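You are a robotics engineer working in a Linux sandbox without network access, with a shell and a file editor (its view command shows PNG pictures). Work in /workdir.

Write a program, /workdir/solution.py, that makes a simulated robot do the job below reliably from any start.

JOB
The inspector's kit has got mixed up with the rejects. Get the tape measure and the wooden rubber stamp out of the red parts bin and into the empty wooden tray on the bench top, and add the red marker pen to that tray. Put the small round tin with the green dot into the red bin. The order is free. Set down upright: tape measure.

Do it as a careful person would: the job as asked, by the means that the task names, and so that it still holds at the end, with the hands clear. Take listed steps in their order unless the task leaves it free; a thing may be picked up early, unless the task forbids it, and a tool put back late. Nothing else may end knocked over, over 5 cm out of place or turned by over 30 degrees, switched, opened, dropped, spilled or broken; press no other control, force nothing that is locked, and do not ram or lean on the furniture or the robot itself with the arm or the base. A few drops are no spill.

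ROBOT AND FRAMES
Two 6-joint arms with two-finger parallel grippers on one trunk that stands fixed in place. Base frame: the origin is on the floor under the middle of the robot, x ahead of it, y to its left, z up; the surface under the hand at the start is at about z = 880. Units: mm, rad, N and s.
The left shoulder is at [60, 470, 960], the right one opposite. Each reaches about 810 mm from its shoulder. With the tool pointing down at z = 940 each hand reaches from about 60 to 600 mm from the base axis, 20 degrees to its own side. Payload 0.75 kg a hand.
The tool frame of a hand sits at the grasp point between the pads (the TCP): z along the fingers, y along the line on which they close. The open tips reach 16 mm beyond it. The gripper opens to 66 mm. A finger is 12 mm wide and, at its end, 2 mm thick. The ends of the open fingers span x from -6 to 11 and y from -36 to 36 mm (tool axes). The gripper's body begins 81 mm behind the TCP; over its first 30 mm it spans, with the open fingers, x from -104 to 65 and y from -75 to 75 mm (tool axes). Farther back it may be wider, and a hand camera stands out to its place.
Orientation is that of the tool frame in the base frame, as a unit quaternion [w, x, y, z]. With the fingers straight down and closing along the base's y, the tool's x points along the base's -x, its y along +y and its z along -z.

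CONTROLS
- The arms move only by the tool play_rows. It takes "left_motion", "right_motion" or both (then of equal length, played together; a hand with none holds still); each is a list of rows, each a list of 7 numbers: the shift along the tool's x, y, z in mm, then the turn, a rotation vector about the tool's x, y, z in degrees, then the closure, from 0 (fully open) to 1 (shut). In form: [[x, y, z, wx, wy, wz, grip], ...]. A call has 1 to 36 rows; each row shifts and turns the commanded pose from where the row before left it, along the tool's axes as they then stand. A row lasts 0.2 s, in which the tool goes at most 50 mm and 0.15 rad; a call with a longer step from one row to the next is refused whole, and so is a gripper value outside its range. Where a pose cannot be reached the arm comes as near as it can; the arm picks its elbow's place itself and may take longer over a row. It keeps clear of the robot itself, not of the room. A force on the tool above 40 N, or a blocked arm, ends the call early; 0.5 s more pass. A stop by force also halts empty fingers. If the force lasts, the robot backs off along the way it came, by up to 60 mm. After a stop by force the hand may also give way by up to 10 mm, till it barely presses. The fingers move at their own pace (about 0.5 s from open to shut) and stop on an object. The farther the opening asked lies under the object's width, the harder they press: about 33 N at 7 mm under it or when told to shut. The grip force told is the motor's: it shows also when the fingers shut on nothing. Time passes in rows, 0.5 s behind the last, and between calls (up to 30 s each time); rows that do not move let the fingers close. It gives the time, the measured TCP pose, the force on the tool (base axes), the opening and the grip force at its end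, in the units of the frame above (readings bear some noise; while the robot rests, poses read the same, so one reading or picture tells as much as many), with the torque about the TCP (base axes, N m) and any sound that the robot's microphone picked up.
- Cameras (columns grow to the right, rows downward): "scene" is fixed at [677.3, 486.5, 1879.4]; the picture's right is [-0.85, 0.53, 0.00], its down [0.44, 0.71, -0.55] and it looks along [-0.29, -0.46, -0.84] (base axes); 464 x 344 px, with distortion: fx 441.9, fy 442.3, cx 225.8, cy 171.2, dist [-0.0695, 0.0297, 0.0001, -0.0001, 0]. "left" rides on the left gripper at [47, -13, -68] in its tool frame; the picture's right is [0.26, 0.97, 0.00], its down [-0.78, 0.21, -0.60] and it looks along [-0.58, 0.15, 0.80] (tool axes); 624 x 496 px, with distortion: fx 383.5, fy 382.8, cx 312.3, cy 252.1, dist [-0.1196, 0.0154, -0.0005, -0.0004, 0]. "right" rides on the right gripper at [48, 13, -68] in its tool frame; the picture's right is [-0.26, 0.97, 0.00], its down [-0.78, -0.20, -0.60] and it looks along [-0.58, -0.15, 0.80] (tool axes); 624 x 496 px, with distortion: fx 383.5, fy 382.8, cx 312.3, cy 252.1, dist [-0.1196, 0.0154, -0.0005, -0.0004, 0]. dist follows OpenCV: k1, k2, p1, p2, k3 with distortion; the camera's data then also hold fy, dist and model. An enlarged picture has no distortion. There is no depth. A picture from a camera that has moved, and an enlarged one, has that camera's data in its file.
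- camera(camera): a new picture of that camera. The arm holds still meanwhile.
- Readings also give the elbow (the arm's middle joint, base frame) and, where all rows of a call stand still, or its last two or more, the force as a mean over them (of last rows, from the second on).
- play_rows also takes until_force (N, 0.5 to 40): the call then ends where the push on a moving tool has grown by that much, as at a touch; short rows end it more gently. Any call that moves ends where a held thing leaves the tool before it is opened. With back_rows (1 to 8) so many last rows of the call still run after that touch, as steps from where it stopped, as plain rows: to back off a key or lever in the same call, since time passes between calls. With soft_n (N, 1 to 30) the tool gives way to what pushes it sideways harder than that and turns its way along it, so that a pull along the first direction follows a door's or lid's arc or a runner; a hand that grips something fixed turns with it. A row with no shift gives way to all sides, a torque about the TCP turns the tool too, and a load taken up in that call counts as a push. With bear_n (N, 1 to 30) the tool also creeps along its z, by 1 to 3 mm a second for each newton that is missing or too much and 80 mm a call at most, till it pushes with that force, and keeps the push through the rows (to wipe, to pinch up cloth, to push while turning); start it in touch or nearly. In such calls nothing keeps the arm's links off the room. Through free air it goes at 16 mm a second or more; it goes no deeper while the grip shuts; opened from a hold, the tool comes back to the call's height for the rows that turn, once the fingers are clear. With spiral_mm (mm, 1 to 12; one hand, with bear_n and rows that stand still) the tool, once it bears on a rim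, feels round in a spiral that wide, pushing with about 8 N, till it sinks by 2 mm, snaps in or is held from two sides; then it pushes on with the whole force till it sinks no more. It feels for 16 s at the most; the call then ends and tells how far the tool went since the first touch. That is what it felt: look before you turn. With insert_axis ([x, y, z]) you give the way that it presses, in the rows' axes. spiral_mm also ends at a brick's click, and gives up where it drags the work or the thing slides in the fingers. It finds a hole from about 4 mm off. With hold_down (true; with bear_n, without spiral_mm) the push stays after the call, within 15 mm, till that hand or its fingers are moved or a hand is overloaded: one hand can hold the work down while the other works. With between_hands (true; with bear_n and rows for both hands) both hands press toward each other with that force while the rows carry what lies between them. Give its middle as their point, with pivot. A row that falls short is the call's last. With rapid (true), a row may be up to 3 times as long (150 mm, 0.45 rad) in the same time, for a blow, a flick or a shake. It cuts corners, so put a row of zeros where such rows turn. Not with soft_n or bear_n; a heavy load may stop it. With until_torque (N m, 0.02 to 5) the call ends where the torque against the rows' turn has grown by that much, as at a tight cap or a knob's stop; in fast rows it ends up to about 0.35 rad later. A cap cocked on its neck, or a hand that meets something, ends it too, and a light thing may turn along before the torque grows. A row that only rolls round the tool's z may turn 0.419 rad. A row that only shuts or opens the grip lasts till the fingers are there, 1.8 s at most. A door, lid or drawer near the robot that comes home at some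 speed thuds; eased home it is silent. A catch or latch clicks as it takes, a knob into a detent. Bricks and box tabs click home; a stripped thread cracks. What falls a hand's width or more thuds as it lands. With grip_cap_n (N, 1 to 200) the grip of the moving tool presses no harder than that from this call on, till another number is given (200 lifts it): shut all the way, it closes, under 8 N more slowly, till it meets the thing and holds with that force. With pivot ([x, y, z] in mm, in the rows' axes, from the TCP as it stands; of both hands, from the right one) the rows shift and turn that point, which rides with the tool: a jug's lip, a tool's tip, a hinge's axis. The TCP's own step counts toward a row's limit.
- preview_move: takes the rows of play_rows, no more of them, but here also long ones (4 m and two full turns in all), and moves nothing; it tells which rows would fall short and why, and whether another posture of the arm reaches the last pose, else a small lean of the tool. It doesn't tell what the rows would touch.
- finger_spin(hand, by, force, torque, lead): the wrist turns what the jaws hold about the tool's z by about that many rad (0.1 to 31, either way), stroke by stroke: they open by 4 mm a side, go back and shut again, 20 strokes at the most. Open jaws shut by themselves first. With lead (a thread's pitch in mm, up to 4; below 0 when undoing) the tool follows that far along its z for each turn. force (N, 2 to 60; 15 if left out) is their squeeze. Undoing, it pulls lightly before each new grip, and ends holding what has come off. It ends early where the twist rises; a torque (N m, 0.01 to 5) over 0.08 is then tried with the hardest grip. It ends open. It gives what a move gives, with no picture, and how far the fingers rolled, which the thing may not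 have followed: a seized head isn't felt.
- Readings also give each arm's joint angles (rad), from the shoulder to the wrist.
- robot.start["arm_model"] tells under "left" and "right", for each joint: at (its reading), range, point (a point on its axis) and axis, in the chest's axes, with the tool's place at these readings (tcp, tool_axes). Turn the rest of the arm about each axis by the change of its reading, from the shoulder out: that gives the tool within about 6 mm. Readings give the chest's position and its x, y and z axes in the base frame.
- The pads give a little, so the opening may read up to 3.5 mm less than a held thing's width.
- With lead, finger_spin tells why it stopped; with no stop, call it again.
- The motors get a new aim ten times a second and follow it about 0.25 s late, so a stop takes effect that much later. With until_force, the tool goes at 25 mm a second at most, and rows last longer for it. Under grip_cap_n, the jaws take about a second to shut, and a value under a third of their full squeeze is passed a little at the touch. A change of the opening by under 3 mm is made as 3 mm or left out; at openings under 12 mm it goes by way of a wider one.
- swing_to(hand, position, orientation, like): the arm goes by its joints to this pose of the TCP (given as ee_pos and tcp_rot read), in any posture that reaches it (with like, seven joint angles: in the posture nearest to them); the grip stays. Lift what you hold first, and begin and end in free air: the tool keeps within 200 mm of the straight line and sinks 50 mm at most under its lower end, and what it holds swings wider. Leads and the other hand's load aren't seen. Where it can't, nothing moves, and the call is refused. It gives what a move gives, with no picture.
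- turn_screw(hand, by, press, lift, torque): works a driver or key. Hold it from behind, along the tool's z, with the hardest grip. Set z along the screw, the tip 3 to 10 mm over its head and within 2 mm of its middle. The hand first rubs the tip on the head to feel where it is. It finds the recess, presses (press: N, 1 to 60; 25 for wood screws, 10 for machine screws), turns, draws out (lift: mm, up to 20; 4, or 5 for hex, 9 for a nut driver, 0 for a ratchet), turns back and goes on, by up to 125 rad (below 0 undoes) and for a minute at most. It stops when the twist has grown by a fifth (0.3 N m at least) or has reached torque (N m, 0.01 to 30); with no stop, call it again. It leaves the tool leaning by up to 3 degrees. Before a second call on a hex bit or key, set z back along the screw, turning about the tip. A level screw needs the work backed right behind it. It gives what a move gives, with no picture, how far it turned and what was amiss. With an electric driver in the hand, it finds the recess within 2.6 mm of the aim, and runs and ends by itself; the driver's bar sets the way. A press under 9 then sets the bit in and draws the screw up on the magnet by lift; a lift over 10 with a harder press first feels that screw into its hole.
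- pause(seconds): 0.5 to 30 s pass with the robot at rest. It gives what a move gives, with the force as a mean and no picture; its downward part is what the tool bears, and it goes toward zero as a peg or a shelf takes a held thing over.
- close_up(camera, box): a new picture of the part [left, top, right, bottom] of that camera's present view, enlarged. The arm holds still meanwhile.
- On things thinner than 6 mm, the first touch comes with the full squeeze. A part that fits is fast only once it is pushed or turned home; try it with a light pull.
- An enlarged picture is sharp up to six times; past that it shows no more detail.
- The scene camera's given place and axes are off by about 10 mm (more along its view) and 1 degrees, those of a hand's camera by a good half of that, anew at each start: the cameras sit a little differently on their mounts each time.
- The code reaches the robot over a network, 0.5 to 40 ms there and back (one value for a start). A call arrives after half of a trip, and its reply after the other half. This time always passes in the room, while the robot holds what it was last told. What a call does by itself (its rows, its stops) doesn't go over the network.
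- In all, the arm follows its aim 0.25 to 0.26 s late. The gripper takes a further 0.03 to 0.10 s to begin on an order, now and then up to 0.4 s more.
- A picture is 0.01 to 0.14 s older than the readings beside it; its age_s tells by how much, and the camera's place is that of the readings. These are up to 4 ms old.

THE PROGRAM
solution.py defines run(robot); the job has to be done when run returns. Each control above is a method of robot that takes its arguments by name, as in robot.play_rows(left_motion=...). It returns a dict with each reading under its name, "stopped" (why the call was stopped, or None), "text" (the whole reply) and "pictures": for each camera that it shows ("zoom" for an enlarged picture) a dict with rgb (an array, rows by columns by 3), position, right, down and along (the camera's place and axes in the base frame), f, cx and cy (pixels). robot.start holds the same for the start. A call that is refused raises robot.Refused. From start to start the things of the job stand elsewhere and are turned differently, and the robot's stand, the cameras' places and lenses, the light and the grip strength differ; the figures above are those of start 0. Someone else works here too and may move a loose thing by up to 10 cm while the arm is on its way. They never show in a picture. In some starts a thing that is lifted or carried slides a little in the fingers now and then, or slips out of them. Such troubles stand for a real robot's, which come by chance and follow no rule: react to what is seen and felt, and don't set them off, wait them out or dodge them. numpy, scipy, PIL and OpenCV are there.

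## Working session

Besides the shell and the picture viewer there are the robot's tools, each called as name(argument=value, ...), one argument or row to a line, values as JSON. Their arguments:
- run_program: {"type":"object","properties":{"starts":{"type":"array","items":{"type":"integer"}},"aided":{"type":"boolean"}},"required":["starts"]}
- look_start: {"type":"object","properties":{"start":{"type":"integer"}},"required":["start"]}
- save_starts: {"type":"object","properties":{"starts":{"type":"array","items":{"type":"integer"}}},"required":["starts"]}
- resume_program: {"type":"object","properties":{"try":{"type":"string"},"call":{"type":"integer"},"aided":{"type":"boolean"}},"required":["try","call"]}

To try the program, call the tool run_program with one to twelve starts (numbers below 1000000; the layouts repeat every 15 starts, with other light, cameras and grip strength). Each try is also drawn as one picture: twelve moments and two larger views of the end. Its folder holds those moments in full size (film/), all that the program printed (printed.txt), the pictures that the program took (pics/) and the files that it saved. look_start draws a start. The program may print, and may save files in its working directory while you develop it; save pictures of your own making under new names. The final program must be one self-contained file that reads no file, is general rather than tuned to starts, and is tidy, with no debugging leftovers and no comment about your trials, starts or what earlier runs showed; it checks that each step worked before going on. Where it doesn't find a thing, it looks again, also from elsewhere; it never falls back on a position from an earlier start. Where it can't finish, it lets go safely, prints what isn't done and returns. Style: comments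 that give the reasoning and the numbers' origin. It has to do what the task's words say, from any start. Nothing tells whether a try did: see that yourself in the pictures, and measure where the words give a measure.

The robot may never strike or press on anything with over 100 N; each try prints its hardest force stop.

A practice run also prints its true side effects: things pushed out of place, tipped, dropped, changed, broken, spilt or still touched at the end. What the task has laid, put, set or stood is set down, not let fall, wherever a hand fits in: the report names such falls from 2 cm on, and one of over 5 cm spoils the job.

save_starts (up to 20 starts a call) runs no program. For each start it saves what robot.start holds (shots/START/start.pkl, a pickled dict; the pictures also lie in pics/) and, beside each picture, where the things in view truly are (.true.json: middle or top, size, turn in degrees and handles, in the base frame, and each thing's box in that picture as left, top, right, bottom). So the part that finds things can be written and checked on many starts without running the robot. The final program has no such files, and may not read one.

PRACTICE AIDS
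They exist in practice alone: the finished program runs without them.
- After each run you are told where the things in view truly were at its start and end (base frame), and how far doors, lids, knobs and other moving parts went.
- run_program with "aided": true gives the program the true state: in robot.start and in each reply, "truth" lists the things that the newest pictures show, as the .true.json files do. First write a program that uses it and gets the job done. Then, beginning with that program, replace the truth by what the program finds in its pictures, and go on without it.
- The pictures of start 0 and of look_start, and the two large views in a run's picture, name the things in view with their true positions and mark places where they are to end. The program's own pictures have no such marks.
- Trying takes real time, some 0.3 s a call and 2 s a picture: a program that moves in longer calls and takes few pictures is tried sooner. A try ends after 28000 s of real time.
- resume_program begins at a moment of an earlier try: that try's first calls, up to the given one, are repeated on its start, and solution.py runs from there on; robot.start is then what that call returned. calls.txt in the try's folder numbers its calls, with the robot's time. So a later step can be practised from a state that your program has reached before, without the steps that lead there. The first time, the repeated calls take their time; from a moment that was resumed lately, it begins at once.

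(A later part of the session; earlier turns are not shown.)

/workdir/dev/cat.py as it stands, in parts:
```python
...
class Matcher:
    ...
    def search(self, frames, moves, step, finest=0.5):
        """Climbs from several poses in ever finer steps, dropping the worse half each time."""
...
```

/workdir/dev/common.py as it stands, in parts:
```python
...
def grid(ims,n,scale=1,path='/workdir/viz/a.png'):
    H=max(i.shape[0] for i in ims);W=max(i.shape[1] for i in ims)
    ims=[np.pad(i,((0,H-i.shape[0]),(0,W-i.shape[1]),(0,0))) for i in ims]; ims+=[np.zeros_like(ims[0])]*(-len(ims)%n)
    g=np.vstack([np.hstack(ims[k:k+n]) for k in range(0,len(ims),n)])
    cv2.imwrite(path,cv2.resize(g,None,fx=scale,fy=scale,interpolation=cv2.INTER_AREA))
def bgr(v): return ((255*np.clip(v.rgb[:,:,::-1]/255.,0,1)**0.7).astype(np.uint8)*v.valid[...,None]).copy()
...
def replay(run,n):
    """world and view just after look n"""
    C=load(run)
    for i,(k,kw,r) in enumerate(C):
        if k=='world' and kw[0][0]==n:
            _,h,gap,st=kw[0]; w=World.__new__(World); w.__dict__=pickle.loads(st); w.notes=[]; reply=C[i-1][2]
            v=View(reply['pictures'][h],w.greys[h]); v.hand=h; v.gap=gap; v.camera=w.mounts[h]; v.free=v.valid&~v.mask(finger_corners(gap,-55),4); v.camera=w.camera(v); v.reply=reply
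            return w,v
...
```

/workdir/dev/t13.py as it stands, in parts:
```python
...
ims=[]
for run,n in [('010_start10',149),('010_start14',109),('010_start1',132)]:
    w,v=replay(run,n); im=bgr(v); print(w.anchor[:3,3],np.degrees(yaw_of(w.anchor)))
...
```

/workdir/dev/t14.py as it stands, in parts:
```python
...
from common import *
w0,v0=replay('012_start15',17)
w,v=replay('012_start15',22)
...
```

run_program(
  starts=[16,30,31,32,33,34,35,36],
  aided=true,
)

```text
start 16: the program ran to its end; ended at 235 s after 146 calls; force stops 1, the hardest at 40 N; side effects: none; picture: runs/013_start16/film.png
truly, at the start (base frame, mm): tape measure middle [430.0, 120.0, 917.0], turned -90.0 degrees; wooden tray top [399.0, -90.0, 884.0], turned 89.0 degrees; rubber stamp middle [515.0, 120.0, 923.0], turned -90.0 degrees; marker pen middle [409.0, -300.0, 889.0], turned 69.0 degrees; green-dot desiccant tin middle [434.0, 305.0, 887.0], turned -132.0 degrees; reject bin top [470.0, 120.0, 884.0], turned -90.0 degrees; reject bin middle [470.0, 120.0, 942.0], turned -90.0 degrees; empty wooden tray middle [399.0, -90.0, 893.0], turned 89.0 degrees; brass cartridge middle [642.0, -510.0, 893.0], turned 3.0 degrees; right bench drawer middle [449.0, -400.0, 752.0], slid to 0.0 (shut 0.0, open 360.0); brass cartridge middle [664.0, -510.0, 893.0], turned 3.0 degrees
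truly, at the end (base frame, mm): tape measure middle [325.0, -48.0, 922.0], turned 179.0 degrees; wooden tray top [399.0, -90.0, 884.0], turned 89.0 degrees; rubber stamp middle [412.0, -63.0, 928.0], turned -156.0 degrees; marker pen middle [401.0, -112.0, 898.0], turned -1.0 degrees; green-dot desiccant tin middle [483.0, 146.0, 891.0], turned -16.0 degrees; reject bin top [470.0, 121.0, 884.0], turned -90.0 degrees; bench scale tare button middle [611.0, 420.0, 944.0], slid to -0.0 (shut 0.0, open 2.0); reject bin middle [470.0, 121.0, 942.0], turned -90.0 degrees; brass cartridge middle [642.0, -510.0, 893.0], turned 3.0 degrees; right bench drawer middle [449.0, -400.0, 752.0], slid to 0.0 (shut 0.0, open 360.0); left bench drawer middle [449.0, 500.0, 752.0], slid to 0.0 (shut 0.0, open 360.0); brass cartridge middle [664.0, -510.0, 893.0], turned 3.0 degrees; brass cartridge middle [642.0, -250.0, 897.0], turned 3.0 degrees
truly, parts that move: right bench drawer slides from 0 (shut) to 360 (open) mm: 0 at the start, 0 to 0 on the way, 0 at the end; bench scale tare button slides from 0 (shut) to 2 (open) mm: -0 at the start, -0 to -0 on the way, -0 at the end; left bench drawer slides from 0 (shut) to 360 (open) mm: 0 at the start, 0 to 0 on the way, 0 at the end
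the marker pen lies otherwise than planned for

start 30: the program ran to its end; ended at 312 s after 190 calls; force stops 6, the hardest at 40 N; side effects: none; picture: runs/013_start30/film.png
truly, at the start (base frame, mm): tape measure middle [380.0, 70.0, 917.0], turned -90.0 degrees; wooden tray top [449.0, -99.0, 884.0], turned 91.0 degrees; rubber stamp middle [465.0, 70.0, 923.0], turned -90.0 degrees; marker pen middle [453.0, -427.0, 889.0], turned 83.0 degrees; green-dot desiccant tin middle [296.0, 277.0, 887.0], turned -125.0 degrees; reject bin top [420.0, 70.0, 884.0], turned -90.0 degrees; empty wooden tray middle [449.0, -99.0, 893.0], turned 91.0 degrees; bench scale tare button middle [561.0, 370.0, 944.0], slid to -0.0 (shut 0.0, open 2.0); reject bin middle [420.0, 70.0, 942.0], turned -90.0 degrees; metal frame middle [700.0, -300.0, 1045.0], turned -90.0 degrees; brass cartridge middle [592.0, -300.0, 897.0], turned 3.0 degrees; brass cartridge middle [614.0, -300.0, 897.0], turned 3.0 degrees; left bench drawer middle [399.0, 450.0, 752.0], slid to 0.0 (shut 0.0, open 360.0)
truly, at the end (base frame, mm): tape measure middle [466.0, -73.0, 922.0], turned 180.0 degrees; wooden tray top [449.0, -99.0, 884.0], turned 91.0 degrees; rubber stamp middle [373.0, -61.0, 928.0], turned -175.0 degrees; marker pen middle [480.0, -124.0, 898.0], turned 1.0 degrees; green-dot desiccant tin middle [417.0, 87.0, 891.0], turned -25.0 degrees; reject bin top [419.0, 71.0, 884.0], turned -90.0 degrees; bench scale tare button middle [561.0, 370.0, 944.0], slid to -0.0 (shut 0.0, open 2.0); brass cartridge middle [592.0, -300.0, 897.0], turned 3.0 degrees; brass cartridge middle [592.0, -560.0, 893.0], turned 3.0 degrees; brass cartridge middle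 [614.0, -560.0, 893.0], turned 3.0 degrees; right bench drawer middle [399.0, -450.0, 752.0], slid to 0.0 (shut 0.0, open 360.0); metal frame middle [700.0, -300.0, 1045.0], turned -90.0 degrees; brass cartridge middle [614.0, -300.0, 897.0], turned 3.0 degrees; brass cartridge middle [635.0, -300.0, 897.0], turned 3.0 degrees; brass cartridge middle [635.0, -560.0, 893.0], turned 3.0 degrees; brass cartridge middle [657.0, -560.0, 893.0], turned 3.0 degrees
truly, parts that move: bench scale tare button slides from 0 (shut) to 2 (open) mm: -0 at the start, -0 to -0 on the way, -0 at the end; left bench drawer slides from 0 (shut) to 360 (open) mm: 0 at the start, 0 to 0 on the way, 0 at the end; right bench drawer slides from 0 (shut) to 360 (open) mm: 0 at the start, 0 to 0 on the way, 0 at the end

start 31: the program ran to its end; ended at 338 s after 203 calls; force stops 0; side effects: none; picture: runs/013_start31/film.png
truly, at the start (base frame, mm): tape measure middle [430.0, 120.0, 917.0], turned -90.0 degrees; wooden tray top [399.0, -90.0, 884.0], turned 89.0 degrees; rubber stamp middle [515.0, 120.0, 923.0], turned -90.0 degrees; marker pen middle [409.0, -300.0, 889.0], turned 69.0 degrees; green-dot desiccant tin middle [434.0, 305.0, 887.0], turned -132.0 degrees; reject bin top [470.0, 120.0, 884.0], turned -90.0 degrees; bench scale tare button middle [611.0, 420.0, 944.0], slid to -0.0 (shut 0.0, open 2.0); left bench drawer middle [449.0, 500.0, 752.0], slid to 0.0 (shut 0.0, open 360.0); brass cartridge middle [642.0, -510.0, 893.0], turned 3.0 degrees; right bench drawer middle [449.0, -400.0, 752.0], slid to 0.0 (shut 0.0, open 360.0); brass cartridge middle [664.0, -510.0, 893.0], turned 3.0 degrees
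truly, at the end (base frame, mm): tape measure middle [346.0, -57.0, 922.0], turned -16.0 degrees; wooden tray top [399.0, -90.0, 884.0], turned 89.0 degrees; rubber stamp middle [430.0, -51.0, 928.0], turned -179.0 degrees; marker pen middle [323.0, -112.0, 909.0], turned -2.0 degrees; green-dot desiccant tin middle [468.0, 104.0, 891.0], turned 134.0 degrees; reject bin top [466.0, 122.0, 884.0], turned -90.0 degrees; bench scale tare button middle [611.0, 420.0, 944.0], slid to -0.0 (shut 0.0, open 2.0); reject bin middle [466.0, 122.0, 942.0], turned -90.0 degrees; left bench drawer middle [449.0, 500.0, 752.0], slid to 0.0 (shut 0.0, open 360.0); right bench drawer middle [449.0, -400.0, 752.0], slid to 0.0 (shut 0.0, open 360.0); brass cartridge middle [642.0, -510.0, 893.0], turned 3.0 degrees; brass cartridge middle [664.0, -510.0, 893.0], turned 3.0 degrees
truly, parts that move: bench scale tare button slides from 0 (shut) to 2 (open) mm: -0 at the start, -0 to -0 on the way, -0 at the end; left bench drawer slides from 0 (shut) to 360 (open) mm: 0 at the start, 0 to 0 on the way, 0 at the end; right bench drawer slides from 0 (shut) to 360 (open) mm: 0 at the start, 0 to 0 on the way, 0 at the end
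the marker pen is not where it was
the tin slipped out of the fingers
the tin slipped out of the fingers
the tin slipped out of the fingers
the tin slipped out of the fingers

start 32: the program ran to its end; ended at 249 s after 153 calls; force stops 8, the hardest at 40 N; side effects: none; picture: runs/013_start32/film.png
truly, at the start (base frame, mm): tape measure middle [380.0, 120.0, 917.0], turned -90.0 degrees; wooden tray top [395.0, -69.0, 884.0], turned 76.0 degrees; rubber stamp middle [465.0, 120.0, 923.0], turned -90.0 degrees; marker pen middle [305.0, -327.0, 889.0], turned -4.0 degrees; green-dot desiccant tin middle [329.0, 369.0, 887.0], turned -78.0 degrees; reject bin middle [420.0, 120.0, 942.0], turned -90.0 degrees; empty wooden tray middle [395.0, -69.0, 893.0], turned 76.0 degrees; brass cartridge middle [592.0, -510.0, 893.0], turned 3.0 degrees; brass cartridge middle [614.0, -510.0, 893.0], turned 3.0 degrees; right bench drawer middle [399.0, -400.0, 752.0], slid to 0.0 (shut 0.0, open 360.0); brass cartridge middle [635.0, -510.0, 893.0], turned 3.0 degrees; brass cartridge middle [592.0, -250.0, 897.0], turned 3.0 degrees; brass cartridge middle [657.0, -510.0, 893.0], turned 3.0 degrees
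truly, at the end (base frame, mm): tape measure middle [346.0, -23.0, 922.0], turned -12.0 degrees; wooden tray top [395.0, -69.0, 884.0], turned 76.0 degrees; rubber stamp middle [399.0, -46.0, 926.0], turned -110.0 degrees; marker pen middle [376.0, -89.0, 898.0], turned -14.0 degrees; green-dot desiccant tin middle [418.0, 145.0, 891.0], turned 27.0 degrees; reject bin top [416.0, 122.0, 884.0], turned -90.0 degrees; bench scale tare button middle [561.0, 420.0, 944.0], slid to -0.0 (shut 0.0, open 2.0); brass cartridge middle [592.0, -510.0, 893.0], turned 3.0 degrees; brass cartridge middle [614.0, -510.0, 893.0], turned 3.0 degrees; reject bin middle [416.0, 122.0, 942.0], turned -90.0 degrees; right bench drawer middle [399.0, -400.0, 752.0], slid to 0.0 (shut 0.0, open 360.0); brass cartridge middle [592.0, -250.0, 897.0], turned 3.0 degrees; brass cartridge middle [635.0, -510.0, 893.0], turned 3.0 degrees; left bench drawer middle [399.0, 500.0, 752.0], slid to 0.0 (shut 0.0, open 360.0); brass cartridge middle [657.0, -510.0, 893.0], turned 3.0 degrees; metal frame middle [700.0, -250.0, 1045.0], turned -90.0 degrees
truly, parts that move: right bench drawer slides from 0 (shut) to 360 (open) mm: 0 at the start, 0 to 0 on the way, 0 at the end; left bench drawer slides from 0 (shut) to 360 (open) mm: 0 at the start, 0 to 0 on the way, 0 at the end; bench scale tare button slides from 0 (shut) to 2 (open) mm: -0 at the start, -0 to -0 on the way, -0 at the end
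the rubber stamp lies otherwise than planned for

start 33: the program ran to its end; ended at 192 s after 105 calls; force stops 6, the hardest at 40 N; side effects: none; picture: runs/013_start33/film.png
truly, at the start (base frame, mm): tape measure middle [380.0, 70.0, 917.0], turned -90.0 degrees; wooden tray top [420.0, -130.0, 884.0], turned -90.0 degrees; rubber stamp middle [465.0, 70.0, 923.0], turned -90.0 degrees; marker pen middle [496.0, -314.0, 889.0], turned -75.0 degrees; green-dot desiccant tin middle [304.0, 302.0, 887.0], turned -57.0 degrees; empty wooden tray middle [420.0, -130.0, 893.0], turned -90.0 degrees; bench scale tare button middle [561.0, 370.0, 944.0], slid to -0.0 (shut 0.0, open 2.0); reject bin middle [420.0, 70.0, 942.0], turned -90.0 degrees
truly, at the end (base frame, mm): tape measure middle [380.0, 69.0, 917.0], turned -90.0 degrees; wooden tray top [421.0, -131.0, 884.0], turned -90.0 degrees; rubber stamp middle [359.0, -86.0, 928.0], turned -176.0 degrees; marker pen middle [423.0, -151.0, 898.0], turned 180.0 degrees; green-dot desiccant tin middle [304.0, 302.0, 887.0], turned -57.0 degrees; bench scale tare button middle [561.0, 370.0, 944.0], slid to -0.0 (shut 0.0, open 2.0); brass cartridge middle [592.0, -300.0, 897.0], turned 3.0 degrees; brass cartridge middle [592.0, -560.0, 893.0], turned 3.0 degrees; brass cartridge middle [614.0, -560.0, 893.0], turned 3.0 degrees; right bench drawer middle [399.0, -450.0, 752.0], slid to 0.0 (shut 0.0, open 360.0); metal frame middle [700.0, -300.0, 1045.0], turned -90.0 degrees; left bench drawer middle [399.0, 450.0, 752.0], slid to 0.0 (shut 0.0, open 360.0); brass cartridge middle [614.0, -300.0, 897.0], turned 3.0 degrees; brass cartridge middle [635.0, -560.0, 893.0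], turned 3.0 degrees; empty wooden tray middle [421.0, -131.0, 893.0], turned -90.0 degrees; brass cartridge middle [657.0, -560.0, 893.0], turned 3.0 degrees
truly, parts that move: bench scale tare button slides from 0 (shut) to 2 (open) mm: -0 at the start, -0 to -0 on the way, -0 at the end; right bench drawer slides from 0 (shut) to 360 (open) mm: 0 at the start, 0 to 0 on the way, 0 at the end; left bench drawer slides from 0 (shut) to 360 (open) mm: 0 at the start, 0 to 0 on the way, 0 at the end
Not done: the tape measure was not seen in the tray.
Not done: the tin was not seen in the bin.

start 34: the program ran to its end; ended at 157 s after 88 calls; force stops 0; side effects: none; picture: runs/013_start34/film.png
truly, at the start (base frame, mm): tape measure middle [380.0, 70.0, 917.0], turned -90.0 degrees; wooden tray top [409.0, -111.0, 884.0], turned 99.0 degrees; rubber stamp middle [465.0, 70.0, 923.0], turned -90.0 degrees; marker pen middle [432.0, -421.0, 889.0], turned 138.0 degrees; green-dot desiccant tin middle [342.0, 317.0, 887.0], turned 131.0 degrees; reject bin top [420.0, 70.0, 884.0], turned -90.0 degrees; empty wooden tray middle [409.0, -111.0, 893.0], turned 99.0 degrees; bench scale tare button middle [562.0, 370.0, 944.0], slid to -0.0 (shut 0.0, open 2.0); reject bin middle [420.0, 70.0, 942.0], turned -90.0 degrees; left bench drawer middle [399.0, 450.0, 752.0], slid to 0.0 (shut 0.0, open 360.0)
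truly, at the end (base frame, mm): tape measure middle [380.0, 70.0, 917.0], turned -90.0 degrees; wooden tray top [409.0, -111.0, 884.0], turned 99.0 degrees; rubber stamp middle [326.0, -87.0, 928.0], turned -163.0 degrees; marker pen middle [411.0, -133.0, 898.0], turned -170.0 degrees; green-dot desiccant tin middle [342.0, 317.0, 887.0], turned 131.0 degrees; reject bin top [420.0, 70.0, 884.0], turned -90.0 degrees; bench scale tare button middle [562.0, 370.0, 944.0], slid to -0.0 (shut 0.0, open 2.0); brass cartridge middle [592.0, -300.0, 897.0], turned 3.0 degrees; brass cartridge middle [592.0, -560.0, 893.0], turned 3.0 degrees; brass cartridge middle [613.0, -560.0, 893.0], turned 3.0 degrees; right bench drawer middle [399.0, -450.0, 752.0], slid to 0.0 (shut 0.0, open 360.0); left bench drawer middle [399.0, 450.0, 752.0], slid to 0.0 (shut 0.0, open 360.0); metal frame middle [700.0, -300.0, 1045.0], turned -90.0 degrees; brass cartridge middle [614.0, -300.0, 897.0], turned 3.0 degrees; brass cartridge middle [635.0, -300.0, 897.0], turned 3.0 degrees; brass cartridge middle [635.0, -560.0, 893.0], turned 3.0 degrees
truly, parts that move: bench scale tare button slides from 0 (shut) to 2 (open) mm: -0 at the start, -0 to -0 on the way, -0 at the end; left bench drawer slides from 0 (shut) to 360 (open) mm: 0 at the start, 0 to 0 on the way, 0 at the end; right bench drawer slides from 0 (shut) to 360 (open) mm: 0 at the start, 0 to 0 on the way, 0 at the end
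Not done: the tape measure was not seen in the tray.
Not done: the tin was not seen in the bin.

start 35: the program ran to its end; ended at 246 s after 152 calls; force stops 0; side effects: none; picture: runs/013_start35/film.png
truly, at the start (base frame, mm): tape measure middle [430.0, 120.0, 917.0], turned -90.0 degrees; rubber stamp middle [515.0, 120.0, 923.0], turned -90.0 degrees; marker pen middle [497.0, -292.0, 889.0], turned -57.0 degrees; green-dot desiccant tin middle [374.0, 389.0, 887.0], turned -42.0 degrees; bench scale tare button middle [611.0, 420.0, 944.0], slid to -0.0 (shut 0.0, open 2.0); left bench drawer middle [449.0, 500.0, 752.0], slid to 0.0 (shut 0.0, open 360.0); brass cartridge middle [642.0, -510.0, 893.0], turned 3.0 degrees; right bench drawer middle [449.0, -400.0, 752.0], slid to 0.0 (shut 0.0, open 360.0)
truly, at the end (base frame, mm): tape measure middle [352.0, -33.0, 922.0], turned 6.0 degrees; wooden tray top [419.0, -60.0, 884.0], turned 95.0 degrees; rubber stamp middle [431.0, -18.0, 928.0], turned -169.0 degrees; marker pen middle [424.0, -81.0, 898.0], turned 5.0 degrees; green-dot desiccant tin middle [471.0, 105.0, 891.0], turned -164.0 degrees; reject bin top [470.0, 120.0, 884.0], turned -90.0 degrees; bench scale tare button middle [611.0, 420.0, 944.0], slid to -0.0 (shut 0.0, open 2.0); brass cartridge middle [642.0, -510.0, 893.0], turned 3.0 degrees; reject bin middle [470.0, 120.0, 942.0], turned -90.0 degrees; right bench drawer middle [449.0, -400.0, 752.0], slid to 0.0 (shut 0.0, open 360.0); left bench drawer middle [449.0, 500.0, 752.0], slid to 0.0 (shut 0.0, open 360.0); brass cartridge middle [664.0, -510.0, 893.0], turned 3.0 degrees; brass cartridge middle [642.0, -250.0, 897.0], turned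 3.0 degrees; brass cartridge middle [685.0, -510.0, 893.0], turned 3.0 degrees
truly, parts that move: bench scale tare button slides from 0 (shut) to 2 (open) mm: -0 at the start, -0 to -0 on the way, -0 at the end; left bench drawer slides from 0 (shut) to 360 (open) mm: 0 at the start, 0 to 0 on the way, 0 at the end; right bench drawer slides from 0 (shut) to 360 (open) mm: 0 at the start, 0 to 0 on the way, 0 at the end
the tin lies otherwise than planned for

start 36: the program ran to its end; ended at 584 s after 300 calls; force stops 1, the hardest at 40 N; side effects: none; picture: runs/013_start36/film.png
truly, at the start (base frame, mm): tape measure middle [380.0, 70.0, 917.0], turned -90.0 degrees; wooden tray top [357.0, -126.0, 884.0], turned 77.0 degrees; rubber stamp middle [465.0, 70.0, 923.0], turned -90.0 degrees; marker pen middle [413.0, -321.0, 889.0], turned 81.0 degrees; green-dot desiccant tin middle [378.0, 352.0, 887.0], turned -130.0 degrees; reject bin middle [420.0, 70.0, 942.0], turned -90.0 degrees; empty wooden tray middle [357.0, -126.0, 893.0], turned 77.0 degrees
truly, at the end (base frame, mm): tape measure middle [292.0, -68.0, 922.0], turned -16.0 degrees; wooden tray top [357.0, -126.0, 884.0], turned 77.0 degrees; rubber stamp middle [284.0, 26.0, 895.0], turned -77.0 degrees; marker pen middle [365.0, -148.0, 897.0], turned 167.0 degrees; green-dot desiccant tin middle [456.0, 50.0, 891.0], turned 161.0 degrees; reject bin top [454.0, 74.0, 884.0], turned -87.0 degrees; bench scale tare button middle [562.0, 370.0, 944.0], slid to -0.0 (shut 0.0, open 2.0); brass cartridge middle [592.0, -560.0, 893.0], turned 3.0 degrees; brass cartridge middle [592.0, -300.0, 897.0], turned 3.0 degrees; brass cartridge middle [613.0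, -560.0, 893.0], turned 3.0 degrees; left bench drawer middle [399.0, 450.0, 752.0], slid to 0.0 (shut 0.0, open 360.0); right bench drawer middle [399.0, -450.0, 752.0], slid to 0.0 (shut 0.0, open 360.0); metal frame middle [700.0, -300.0, 1045.0], turned -90.0 degrees; brass cartridge middle [614.0, -300.0, 897.0], turned 3.0 degrees; brass cartridge middle [635.0, -560.0, 893.0], turned 3.0 degrees; empty wooden tray middle [357.0, -126.0, 893.0], turned 77.0 degrees
truly, parts that move: right bench drawer slides from 0 (shut) to 360 (open) mm: 0 at the start, 0 to 0 on the way, 0 at the end; bench scale tare button slides from 0 (shut) to 2 (open) mm: -0 at the start, -0 to -0 on the way, -0 at the end; left bench drawer slides from 0 (shut) to 360 (open) mm: 0 at the start, 0 to 0 on the way, 0 at the end
the marker pen lies otherwise than planned for
Not done: the rubber stamp was not seen in the tray.
```

```bash
cd /workdir; cat > dev/sl.py <<'E'
import sys,re,glob
for d in sorted(glob.glob(f'/workdir/runs/{sys.argv[1]}*')):
    print('==',d.split('/')[-1]); prev=None; stops=0
    for l in open(d+'/trace.txt'):
        l=re.sub(' +',' ',l)
        m=re.search(r'\[(\d+)\] TRUTH (\w+) (\[.*?\]) (\S+) (\S+) (\S+) \| held-model \[(.*?)\] tilt (\S+) gap (\S+)',l)
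        if m:
            v=[float(x) for x in m.group(7).split()]
            if prev and prev[0]==m.group(2) and (abs(v[2]-prev[1][2])>4 or abs(float(m.group(5))-float(m.group(8))-prev[2])>6 and m.group(2)!='pen'): print('  ',m.group(1),m.group(2),m.group(3),'tilt',m.group(5),'vs',m.group(8),'off',v,'gap',m.group(9)); prev=None
            if not prev or prev[0]!=m.group(2): prev=(m.group(2),v,float(m.group(5))-float(m.group(8)))
        elif 'SETBACK' in l or 'left the tool' in l or 'Traceback' in l: print('  ',l.strip()[:100])
        elif '=== PICK' in l: prev=None
E
python3 dev/sl.py 013
```

```text
== 013_start16
   [19] SETBACK pick the marker pen lies otherwise than planned for
   64 tape [324.0, -44.0, 943.0] tilt 4 vs 1 off [5.0, -1.0, -5.0] gap 31.6
== 013_start30
== 013_start31
   [18] SETBACK pick the marker pen is not where it was
   60 tape [346.0, -62.0, 1069.0] tilt 16 vs 17 off [6.0, -4.0, -5.0] gap 31.6
   [115] STOPPED stopped in row 1 (left hand): the held thing left the tool; the commanded pose is now 
   115 tin [432.0, 304.0, 887.0] tilt 0 vs 1 off [3.0, -3.0, -24.0] gap 0.0
   [115] SETBACK move the tin slipped out of the fingers
   [131] STOPPED stopped in row 5 (left hand): the held thing left the tool; the commanded pose is now 
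   [131] SETBACK move the tin slipped out of the fingers
   [146] STOPPED stopped in row 7 (left hand): the held thing left the tool; the commanded pose is now 
   146 tin [427.0, 302.0, 887.0] tilt 0 vs 1 off [0.0, -3.0, -104.0] gap 0.0
   [146] SETBACK move the tin slipped out of the fingers
   [161] STOPPED stopped in row 5 (left hand): the held thing left the tool; the commanded pose is now 
   [161] SETBACK move the tin slipped out of the fingers
== 013_start32
   [77] SETBACK pick the rubber stamp lies otherwise than planned for
   93 stamp [422.0, -62.0, 1052.0] tilt 12 vs 16 off [8.0, -5.0, -26.0] gap 26.2
   97 stamp [417.0, -50.0, 928.0] tilt 4 vs 2 off [3.0, 3.0, -20.0] gap 26.2
== 013_start33
== 013_start34
== 013_start35
   [114] SETBACK pick the tin lies otherwise than planned for
== 013_start36
   [23] SETBACK pick the marker pen lies otherwise than planned for
   96 stamp [293.0, 24.0, 974.0] tilt 46 vs 1 off [16.0, -1.0, 13.0] gap 22.4
   97 stamp [292.0, 28.0, 965.0] tilt 59 vs 1 off [17.0, -0.0, 16.0] gap 22.2
   104 stamp [300.0, 30.0, 946.0] tilt 76 vs 0 off [18.0, -2.0, 22.0] gap 22.4
   107 stamp [300.0, 30.0, 939.0] tilt 83 vs 0 off [18.0, -1.0, 24.0] gap 22.2
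```

```bash
cd /workdir; t() { sed -E 's/ +/ /g' runs/$1/trace.txt | awk -F'[][]' -v a=$2 -v b=$3 '$2>=a && $2<=b' | grep -v "missing" | sed -E 's/ n=[0-9]+ med.*//; s/ calls [0-9]+//; s/stopped in row//; s/the force on.*/force/' | cut -c1-130; }; echo 31; t 013_start31 113 116; t 013_start31 127 132;  t 013_start31 142 147; echo 36; t 013_start36 84 112
```

```text
31
[113] TRUTH tin [432.0, 306.0, 889.0] -130.0 4 880.0 | held-model [ 3. -2. -18.] tilt 1 gap 51.8
[113] move left [432.5 307.5 923.7] yaw-18 lean15 side0 err [-2.1 -0.1 -4. ] 0.8deg gap 51.8 F [ -1. 2. -10.]
[114] look left [430.3 307.4 919.7] yaw-18 lean14 side1 gap 51.8
[115] STOPPED  1 (left hand): the held thing left the tool; the commanded pose is now the measured one
[115] TRUTH tin [432.0, 304.0, 887.0] -122.0 0 880.0 | held-model [ 3. -3. -24.] tilt 1 gap 0.0
[115] SETBACK move the tin slipped out of the fingers
[116] opening left 66.0 -> 66.0 0.0
[128] move left [433. 305.7 899. ] yaw-19 lean10 side0 err [-1. -0.2 -0.7] 0.1deg gap 66.0 F [-1. 0. 4.]
[129] look left [432. 305.5 898.4] yaw-19 lean10 side-0 gap 66.0
[129] sight tin [432.6 305.9 887. ] 11 tilt 0 1.0 [ 0. 0.9 -0. ]
[130] TRUTH tin [432.0, 303.0, 887.0] -122.0 0 880.0
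[130] opening left 0 -> 49.0 32.7
[130] === PUT tin left
[131] STOPPED  5 (left hand): the held thing left the tool; the commanded pose is now the measured one
[131] TRUTH tin [430.0, 303.0, 887.0] -123.0 0 880.0 | held-model [ 1. -4. -22.] tilt 1 gap 0.0
[131] SETBACK move the tin slipped out of the fingers
[132] opening left 66.0 -> 65.8 0.0
[142] look left [431.8 305.2 899.1] yaw-23 lean10 side-0 gap 65.8
[142] sight tin [431.3 305.6 887. ] 7 tilt 0 1.0 [ 0. 1. -0.]
[143] TRUTH tin [429.0, 302.0, 887.0] -124.0 0 880.0
[143] opening left 0 -> 49.8 33.3
[143] === PUT tin left
[144] TRUTH tin [428.0, 303.0, 908.0] -124.0 1 900.0 | held-model [ 1. -2. 1.] tilt 1 gap 49.8
[144] move left [431. 303.2 923.9] yaw-23 lean10 side-0 err [-1.8 0.8 -4.5] 0.7deg gap 49.8 F [ -0. 1. -10.]
[145] look left [429.1 304. 919.3] yaw-23 lean9 side-0 gap 49.8
[146] STOPPED  7 (left hand): the held thing left the tool; the commanded pose is now the measured one
[146] TRUTH tin [427.0, 302.0, 887.0] -136.0 0 880.0 | held-model [ 0. -3. -104.] tilt 1 gap 0.0
[146] SETBACK move the tin slipped out of the fingers
[147] opening left 66.0 -> 66.0 0.0
36
[86] move left [455.6 71.4 954.1] yaw176 lean-10 side0 err [ 0.4 -0.2 -1.6] 0.4deg gap 65.6 F [ 6. -8. 6.]
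[89] move left [455.6 71.4 940.1] yaw176 lean-10 side0 err [-0.3 0.1 -0.9] 0.1deg gap 65.6 F [ 5. -4. 6.]
[90] look left [455.3 71.6 939.2] yaw176 lean-10 side-0 gap 65.6
[90] sight stamp [461.4 71. 923. ] 84 tilt 0 1.0 [-0.2 0.8 0.1]
[91] opening left 0 -> 24.2 32.9
[91] === PUT stamp left
[92] TRUTH stamp [463.0, 70.0, 944.0] -90.0 0 905.0 | held-model [ 4. -1. 2.] tilt 1 gap 24.2
[92] move left [454.8 71. 962.8] yaw176 lean-10 side0 err [-1.5 0.3 -3.8] 0.4deg gap 24.2 F [-0. 1. -8.]
[93] look left [453.3 71.2 958.9] yaw176 lean-9 side0 gap 24.2
[94] TRUTH stamp [465.0, 70.0, 1078.0] -90.0 10 1034.0 | held-model [ 4. -0. 2.] tilt 10 gap 24.2
[94] move left [ 453.3 71.2 1088.1] yaw176 lean-17 side7 err [-0.1 1.7 3.7] 0.4deg gap 24.2 F [-20. 23. -16.]
[95] TRUTH stamp [289.0, 31.0, 1072.0] -87.0 1 1033.0 | held-model [ 5. -1. 1.] tilt 1 gap 24.2
[96] TRUTH stamp [293.0, 24.0, 974.0] -102.0 46 931.0 | held-model [16. -1. 13.] tilt 1 gap 22.4
[96] TRUTH bin [439.0, 64.0, 942.0] -86.0 0 880.0
[97] TRUTH stamp [292.0, 28.0, 965.0] -97.0 59 926.0 | held-model [17. -0. 16.] tilt 1 gap 22.2
[97] TRUTH bin [443.0, 70.0, 943.0] -85.0 0 880.0
[98] TRUTH stamp [305.0, 35.0, 965.0] -96.0 59 925.0 | held-model [17. -0. 17.] tilt 0 gap 22.2
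[98] TRUTH bin [455.0, 74.0, 943.0] -87.0 0 880.0
[99] TRUTH stamp [307.0, 35.0, 968.0] -97.0 55 926.0 | held-model [17. -0. 16.] tilt 1 gap 22.4
[99] TRUTH bin [455.0, 74.0, 942.0] -87.0 0 880.0
[100] TRUTH stamp [306.0, 35.0, 967.0] -97.0 57 926.0 | held-model [17. 0. 16.] tilt 1 gap 22.4
[100] move left [278.2 32.2 968.1] yaw180 lean-10 side0 err [ 5.1 2.7 -0.5] 0.6deg gap 22.4 F [ 7. -19. 5.]
[101] look left [282.8 36. 967.1] yaw180 lean-11 side-0 gap 22.4
[102] TRUTH stamp [301.0, 32.0, 959.0] -97.0 57 918.0 | held-model [17. -2. 17.] tilt 0 gap 22.4
[103] TRUTH stamp [302.0, 30.0, 962.0] -97.0 57 921.0 | held-model [17. -1. 17.] tilt 0 gap 22.4
[103] move left [277.9 32.4 962.1] yaw180 lean-10 side0 err [ 0.9 -1.2 0.4] 0.2deg gap 22.4 F [-0. 3. -8.]
[104] TRUTH stamp [300.0, 30.0, 946.0] -93.0 76 915.0 | held-model [18. -2. 22.] tilt 0 gap 22.4
[105] TRUTH stamp [300.0, 30.0, 945.0] -92.0 78 915.0 | held-model [18. -1. 23.] tilt 0 gap 22.4
[105] TRUTH bin [456.0, 74.0, 942.0] -87.0 0 880.0
[106] TRUTH stamp [300.0, 30.0, 942.0] -91.0 81 914.0 | held-model [18. -1. 23.] tilt 0 gap 22.4
[107] TRUTH stamp [300.0, 30.0, 939.0] -91.0 83 912.0 | held-model [18. -1. 24.] tilt 0 gap 22.2
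[108] TRUTH stamp [300.0, 30.0, 936.0] -90.0 85 910.0 | held-model [18. -1. 24.] tilt 0 gap 22.2
[109] TRUTH stamp [300.0, 31.0, 933.0] -90.0 86 908.0 | held-model [18. -1. 25.] tilt 0 gap 22.2
[110] TRUTH stamp [300.0, 31.0, 929.0] -90.0 86 905.0 | held-model [18. -1. 25.] tilt 0 gap 22.2
[111] TRUTH stamp [301.0, 31.0, 928.0] -90.0 87 904.0 | held-model [18. -1. 25.] tilt 0 gap 22.2
[111] TRUTH bin [456.0, 74.0, 942.0] -86.0 0 880.0
[111] touch left err [ -0.7 -0.4 -16.1] 0.6deg
[112] look left [277.1 32.1 920.1] yaw179 lean-10 side-0 gap 22.2
```

```bash
cd /workdir; cat > dev/tr.sh <<'E'
#!/bin/bash
sed -E 's/ +/ /g' /workdir/runs/$1/trace.txt | awk -F'[][]' -v a=$2 -v b=$3 '$2>=a && $2<=b' | grep -v "${4:-XXXX}" | sed -E 's/ calls [0-9]+//; s/stopped in row//; s/the force on.*/force/' | cut -c1-${5:-140}
E
chmod +x dev/tr.sh; dev/tr.sh 013_start31 17 46 "move \|missing\|opening"; echo; dev/tr.sh 013_start34 70 90 "move \|TRUTH\|opening"
```

```text
[17] TRUTH pen [355.0, -250.0, 890.0] 75.0 91 879.0
[18] TRUTH pen [355.0, -250.0, 890.0] 75.0 92 879.0
[18] look right [ 414.3 -295.2 956.2] yaw70 lean0 side-0 gap 66.0 n=63 med=0.27 bin [463.6 121.7] 1 tray [302.9 -89.7] -0
[18] SETBACK pick the marker pen is not where it was
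[19] TRUTH pen [355.0, -250.0, 890.0] 75.0 90 879.0
[22] look right [ 332.2 -319.8 1135.1] yaw0 lean-0 side-0 gap 66.0 n=44 med=0.16 bin [463.5 121.9] 1 tray [305.1 -89.8] -0
[22] sight pen [ 355.6 -250.3 889. ] 76 tilt 0 0.78 [ 0. -0.6 0.2]
[22] === PICK pen right cost 1 spot [ 320.1 -113.9 889. ]
[25] look right [ 354.1 -244.1 954.3] yaw76 lean0 side-0 gap 66.0 n=160 med=0.24 bin [465. 121.9] 1 tray [306.5 -88.7] -0
[25] sight pen [ 357.8 -251.7 889. ] 76 tilt 0 0.59 [-0. 0.9 0.2]
[27] look right [ 359.7 -245.9 953.3] yaw76 lean-0 side0 gap 66.0 n=220 med=0.20 bin [464.9 121.9] 1 tray [398.7 -89. ] -0
[27] sight pen [ 357.9 -251.3 889. ] 77 tilt 0 0.58 [-0. 0.9 0.2]
[30] look right [ 359.6 -243.9 899.4] yaw77 lean0 side0 gap 66.0 n=73 med=0.16 bin [465.1 122. ] 1 tray [398.6 -88.8] -0
[30] sight pen [ 357.8 -251.7 889. ] 76 tilt 0 0.34 [-0. 0.8 0.2]
[31] TRUTH pen [356.0, -250.0, 890.0] 75.0 92 879.0
[31] === PUT pen right
[32] TRUTH pen [355.0, -249.0, 911.0] 76.0 92 901.0 | held-model [-2. 1. 1.] tilt 0 gap 15.4
[33] look right [ 358.2 -243.5 919.6] yaw78 lean-0 side0 gap 15.4 n=3 med=0.54 bin [465.1 122. ] 1 tray [398.6 -88.8] -0
[34] TRUTH pen [354.0, -248.0, 951.0] 76.0 92 941.0 | held-model [-2. 1. 2.] tilt 0 gap 15.4
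[35] TRUTH pen [322.0, -117.0, 954.0] -2.0 92 943.0 | held-model [ 0. -1. 1.] tilt 0 gap 15.4
[36] TRUTH pen [321.0, -114.0, 933.0] -2.0 92 922.0 | held-model [ 1. -1. 2.] tilt 0 gap 15.4
[37] look right [ 327.4 -114. 941.3] yaw-0 lean-0 side0 gap 15.4 n=110 med=0.08 bin [465.1 122.3] 1 tray [399.3 -88.2] -0
[38] TRUTH pen [321.0, -113.0, 925.0] -2.0 92 914.0 | held-model [0. 0. 1.] tilt 0 gap 15.4
[39] TRUTH pen [322.0, -112.0, 909.0] -2.0 90 887.0 | held-model [0. 1. 2.] tilt 1 gap 15.4
[40] touch right err [1.2 0.8 9.1] 0.8deg
[41] look right [ 328.7 -112.5 917.2] yaw-0 lean1 side0 gap 15.4 n=73 med=0.11 bin [465. 122.3] 1 tray [399.3 -88.1] -0
[45] look right [ 324.7 -113.4 967.2] yaw-0 lean-1 side-1 gap 65.5 n=149 med=0.10 bin [464.9 122.2] 1 tray [399. -88.4] -0
[45] sight pen [ 325.3 -114.2 898.2] 2 tilt 1 0.62 [-0. 0.6 1. ]
[45] === PICK tape left cost 13 spot [339.2 -56. 889. ]

[70] touch left err [-0.9 -2.1 0.5] 0.6deg
[71] look left [327.7 -81.2 945. ] yaw99 lean-16 side-0 gap 24.4 n=111 med=0.16 bin [421.9 68.6] -0 tray [ 410.1 -113.3] -171
[75] look left [ 327.7 -81.9 1013. ] yaw99 lean-20 side-2 gap 65.9 n=164 med=0.15 bin [422. 68.5] -0 tray [ 410.2 -113.4] -171
[75] sight pen [ 416.8 -136.7 898. ] -170 tilt 0 0.78 [-0.1 0.9 0.9]
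[75] sight stamp [327.5 -88.7 928.3] 9 tilt 1 1.0 [-0.2 0.8 -0. ]
[75] === INSPECT
[79] look left [ 341.8 89.4 1136.4] yaw-0 lean2 side-3 gap 65.9 n=152 med=0.25 bin [421.9 68.2] -0 tray [ 410.3 -113.5] -171
[79] sight pen [ 413.3 -137.6 898. ] -170 tilt 0 0.86 [-0. 1. 0.9]
[79] sight tape [383.1 69. 917.5] -86 tilt 0 1.0 [-0. 0.7 0.2]
[79] sight tin [345.1 317. 887. ] 11 tilt 0 1.0 [ 0. 1. -0.]
[85] look right [ 329.8 -133. 1136.9] yaw-0 lean-0 side0 gap 65.7 n=166 med=0.18 bin [422.1 68.4] -0 tray [ 410.6 -113.4] -171
[85] sight pen [ 412.8 -136.6 898. ] -171 tilt 0 1.0 [-0.1 0.9 0.9]
[85] sight stamp [328.9 -88.7 928.3] 9 tilt 1 1.0 [-0. 0.7 -0. ]
[85] sight tape [384.7 66.8 917.5] -99 tilt 0 0.5 [-0. 0.8 0.4]
[88] end 230 s
```

```bash
cd /workdir; cat > dev/t16.py <<'E'
import sys; sys.path.insert(0,'dev')
from common import *
ims=[]
for run,n in [('012_start29',118),('012_start15',140),('012_start16',104),('012_start16',74),('012_start18',137),('010_start1',46),('010_start10',149),('010_start14',120),('012_start16',113)]:
    w,v=replay(run,n)
    L=np.clip(70*np.log(v.rgb/12+1),0,255).astype(np.float32)
    L=cv2.GaussianBlur(L,(0,0),0.8)
    dx,dy=[(cv2.Sobel(L,cv2.CV_32F,*o)*4).astype(np.int16) for o in ((1,0),(0,1))]
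    e=cv2.Canny(dx,dy,45,90,L2gradient=True)
    im=bgr(v); im[e>0]=(0,255,0); ims.append(im)
grid(ims,3,0.72)
E
python3 dev/t16.py
```

```text
(no output)
```

View /workdir/viz/a.png

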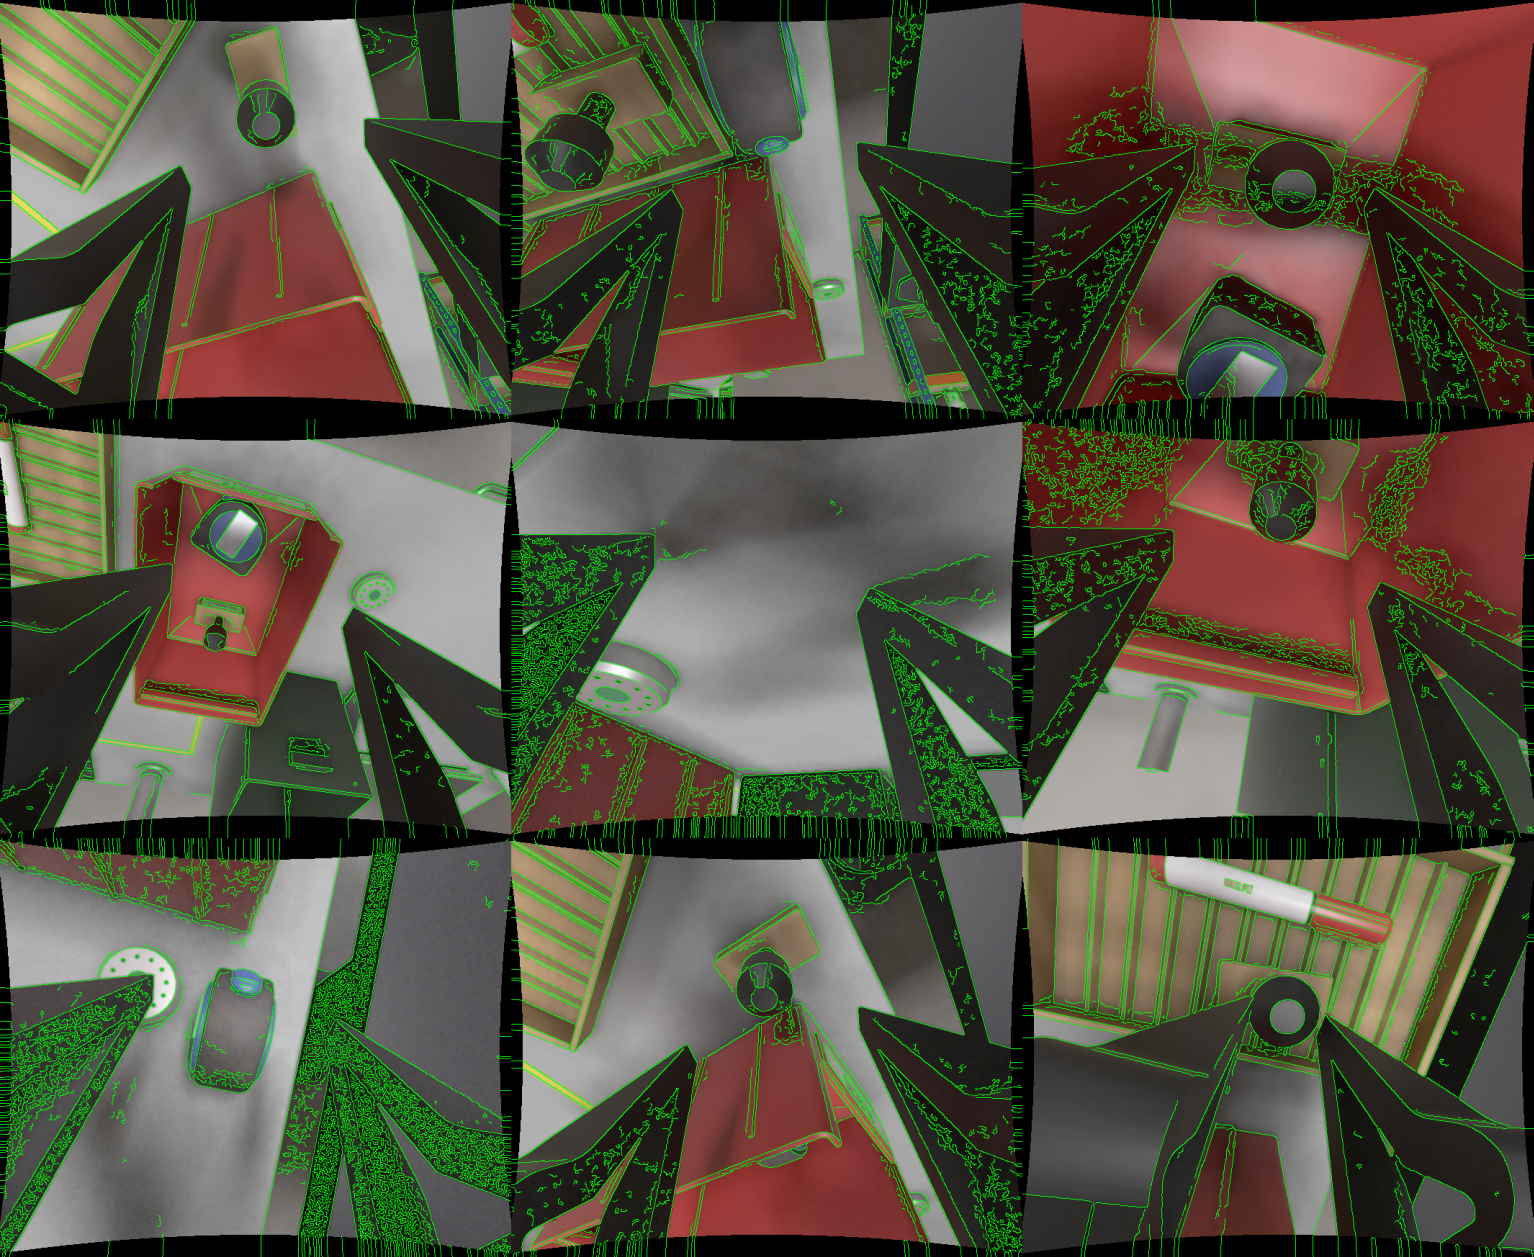

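```bash
cd /workdir; sed -i 's|L=np.clip(70\*np.log(v.rgb/12+1),0,255).astype(np.float32)|L=(100*np.log(v.rgb/35+1)).astype(np.float32)|; s|GaussianBlur(L,(0,0),0.8)|GaussianBlur(L,(0,0),1.0)|; s|45,90|55,85|' dev/t16.py; python3 dev/t16.py
```

```text
(no output)
```

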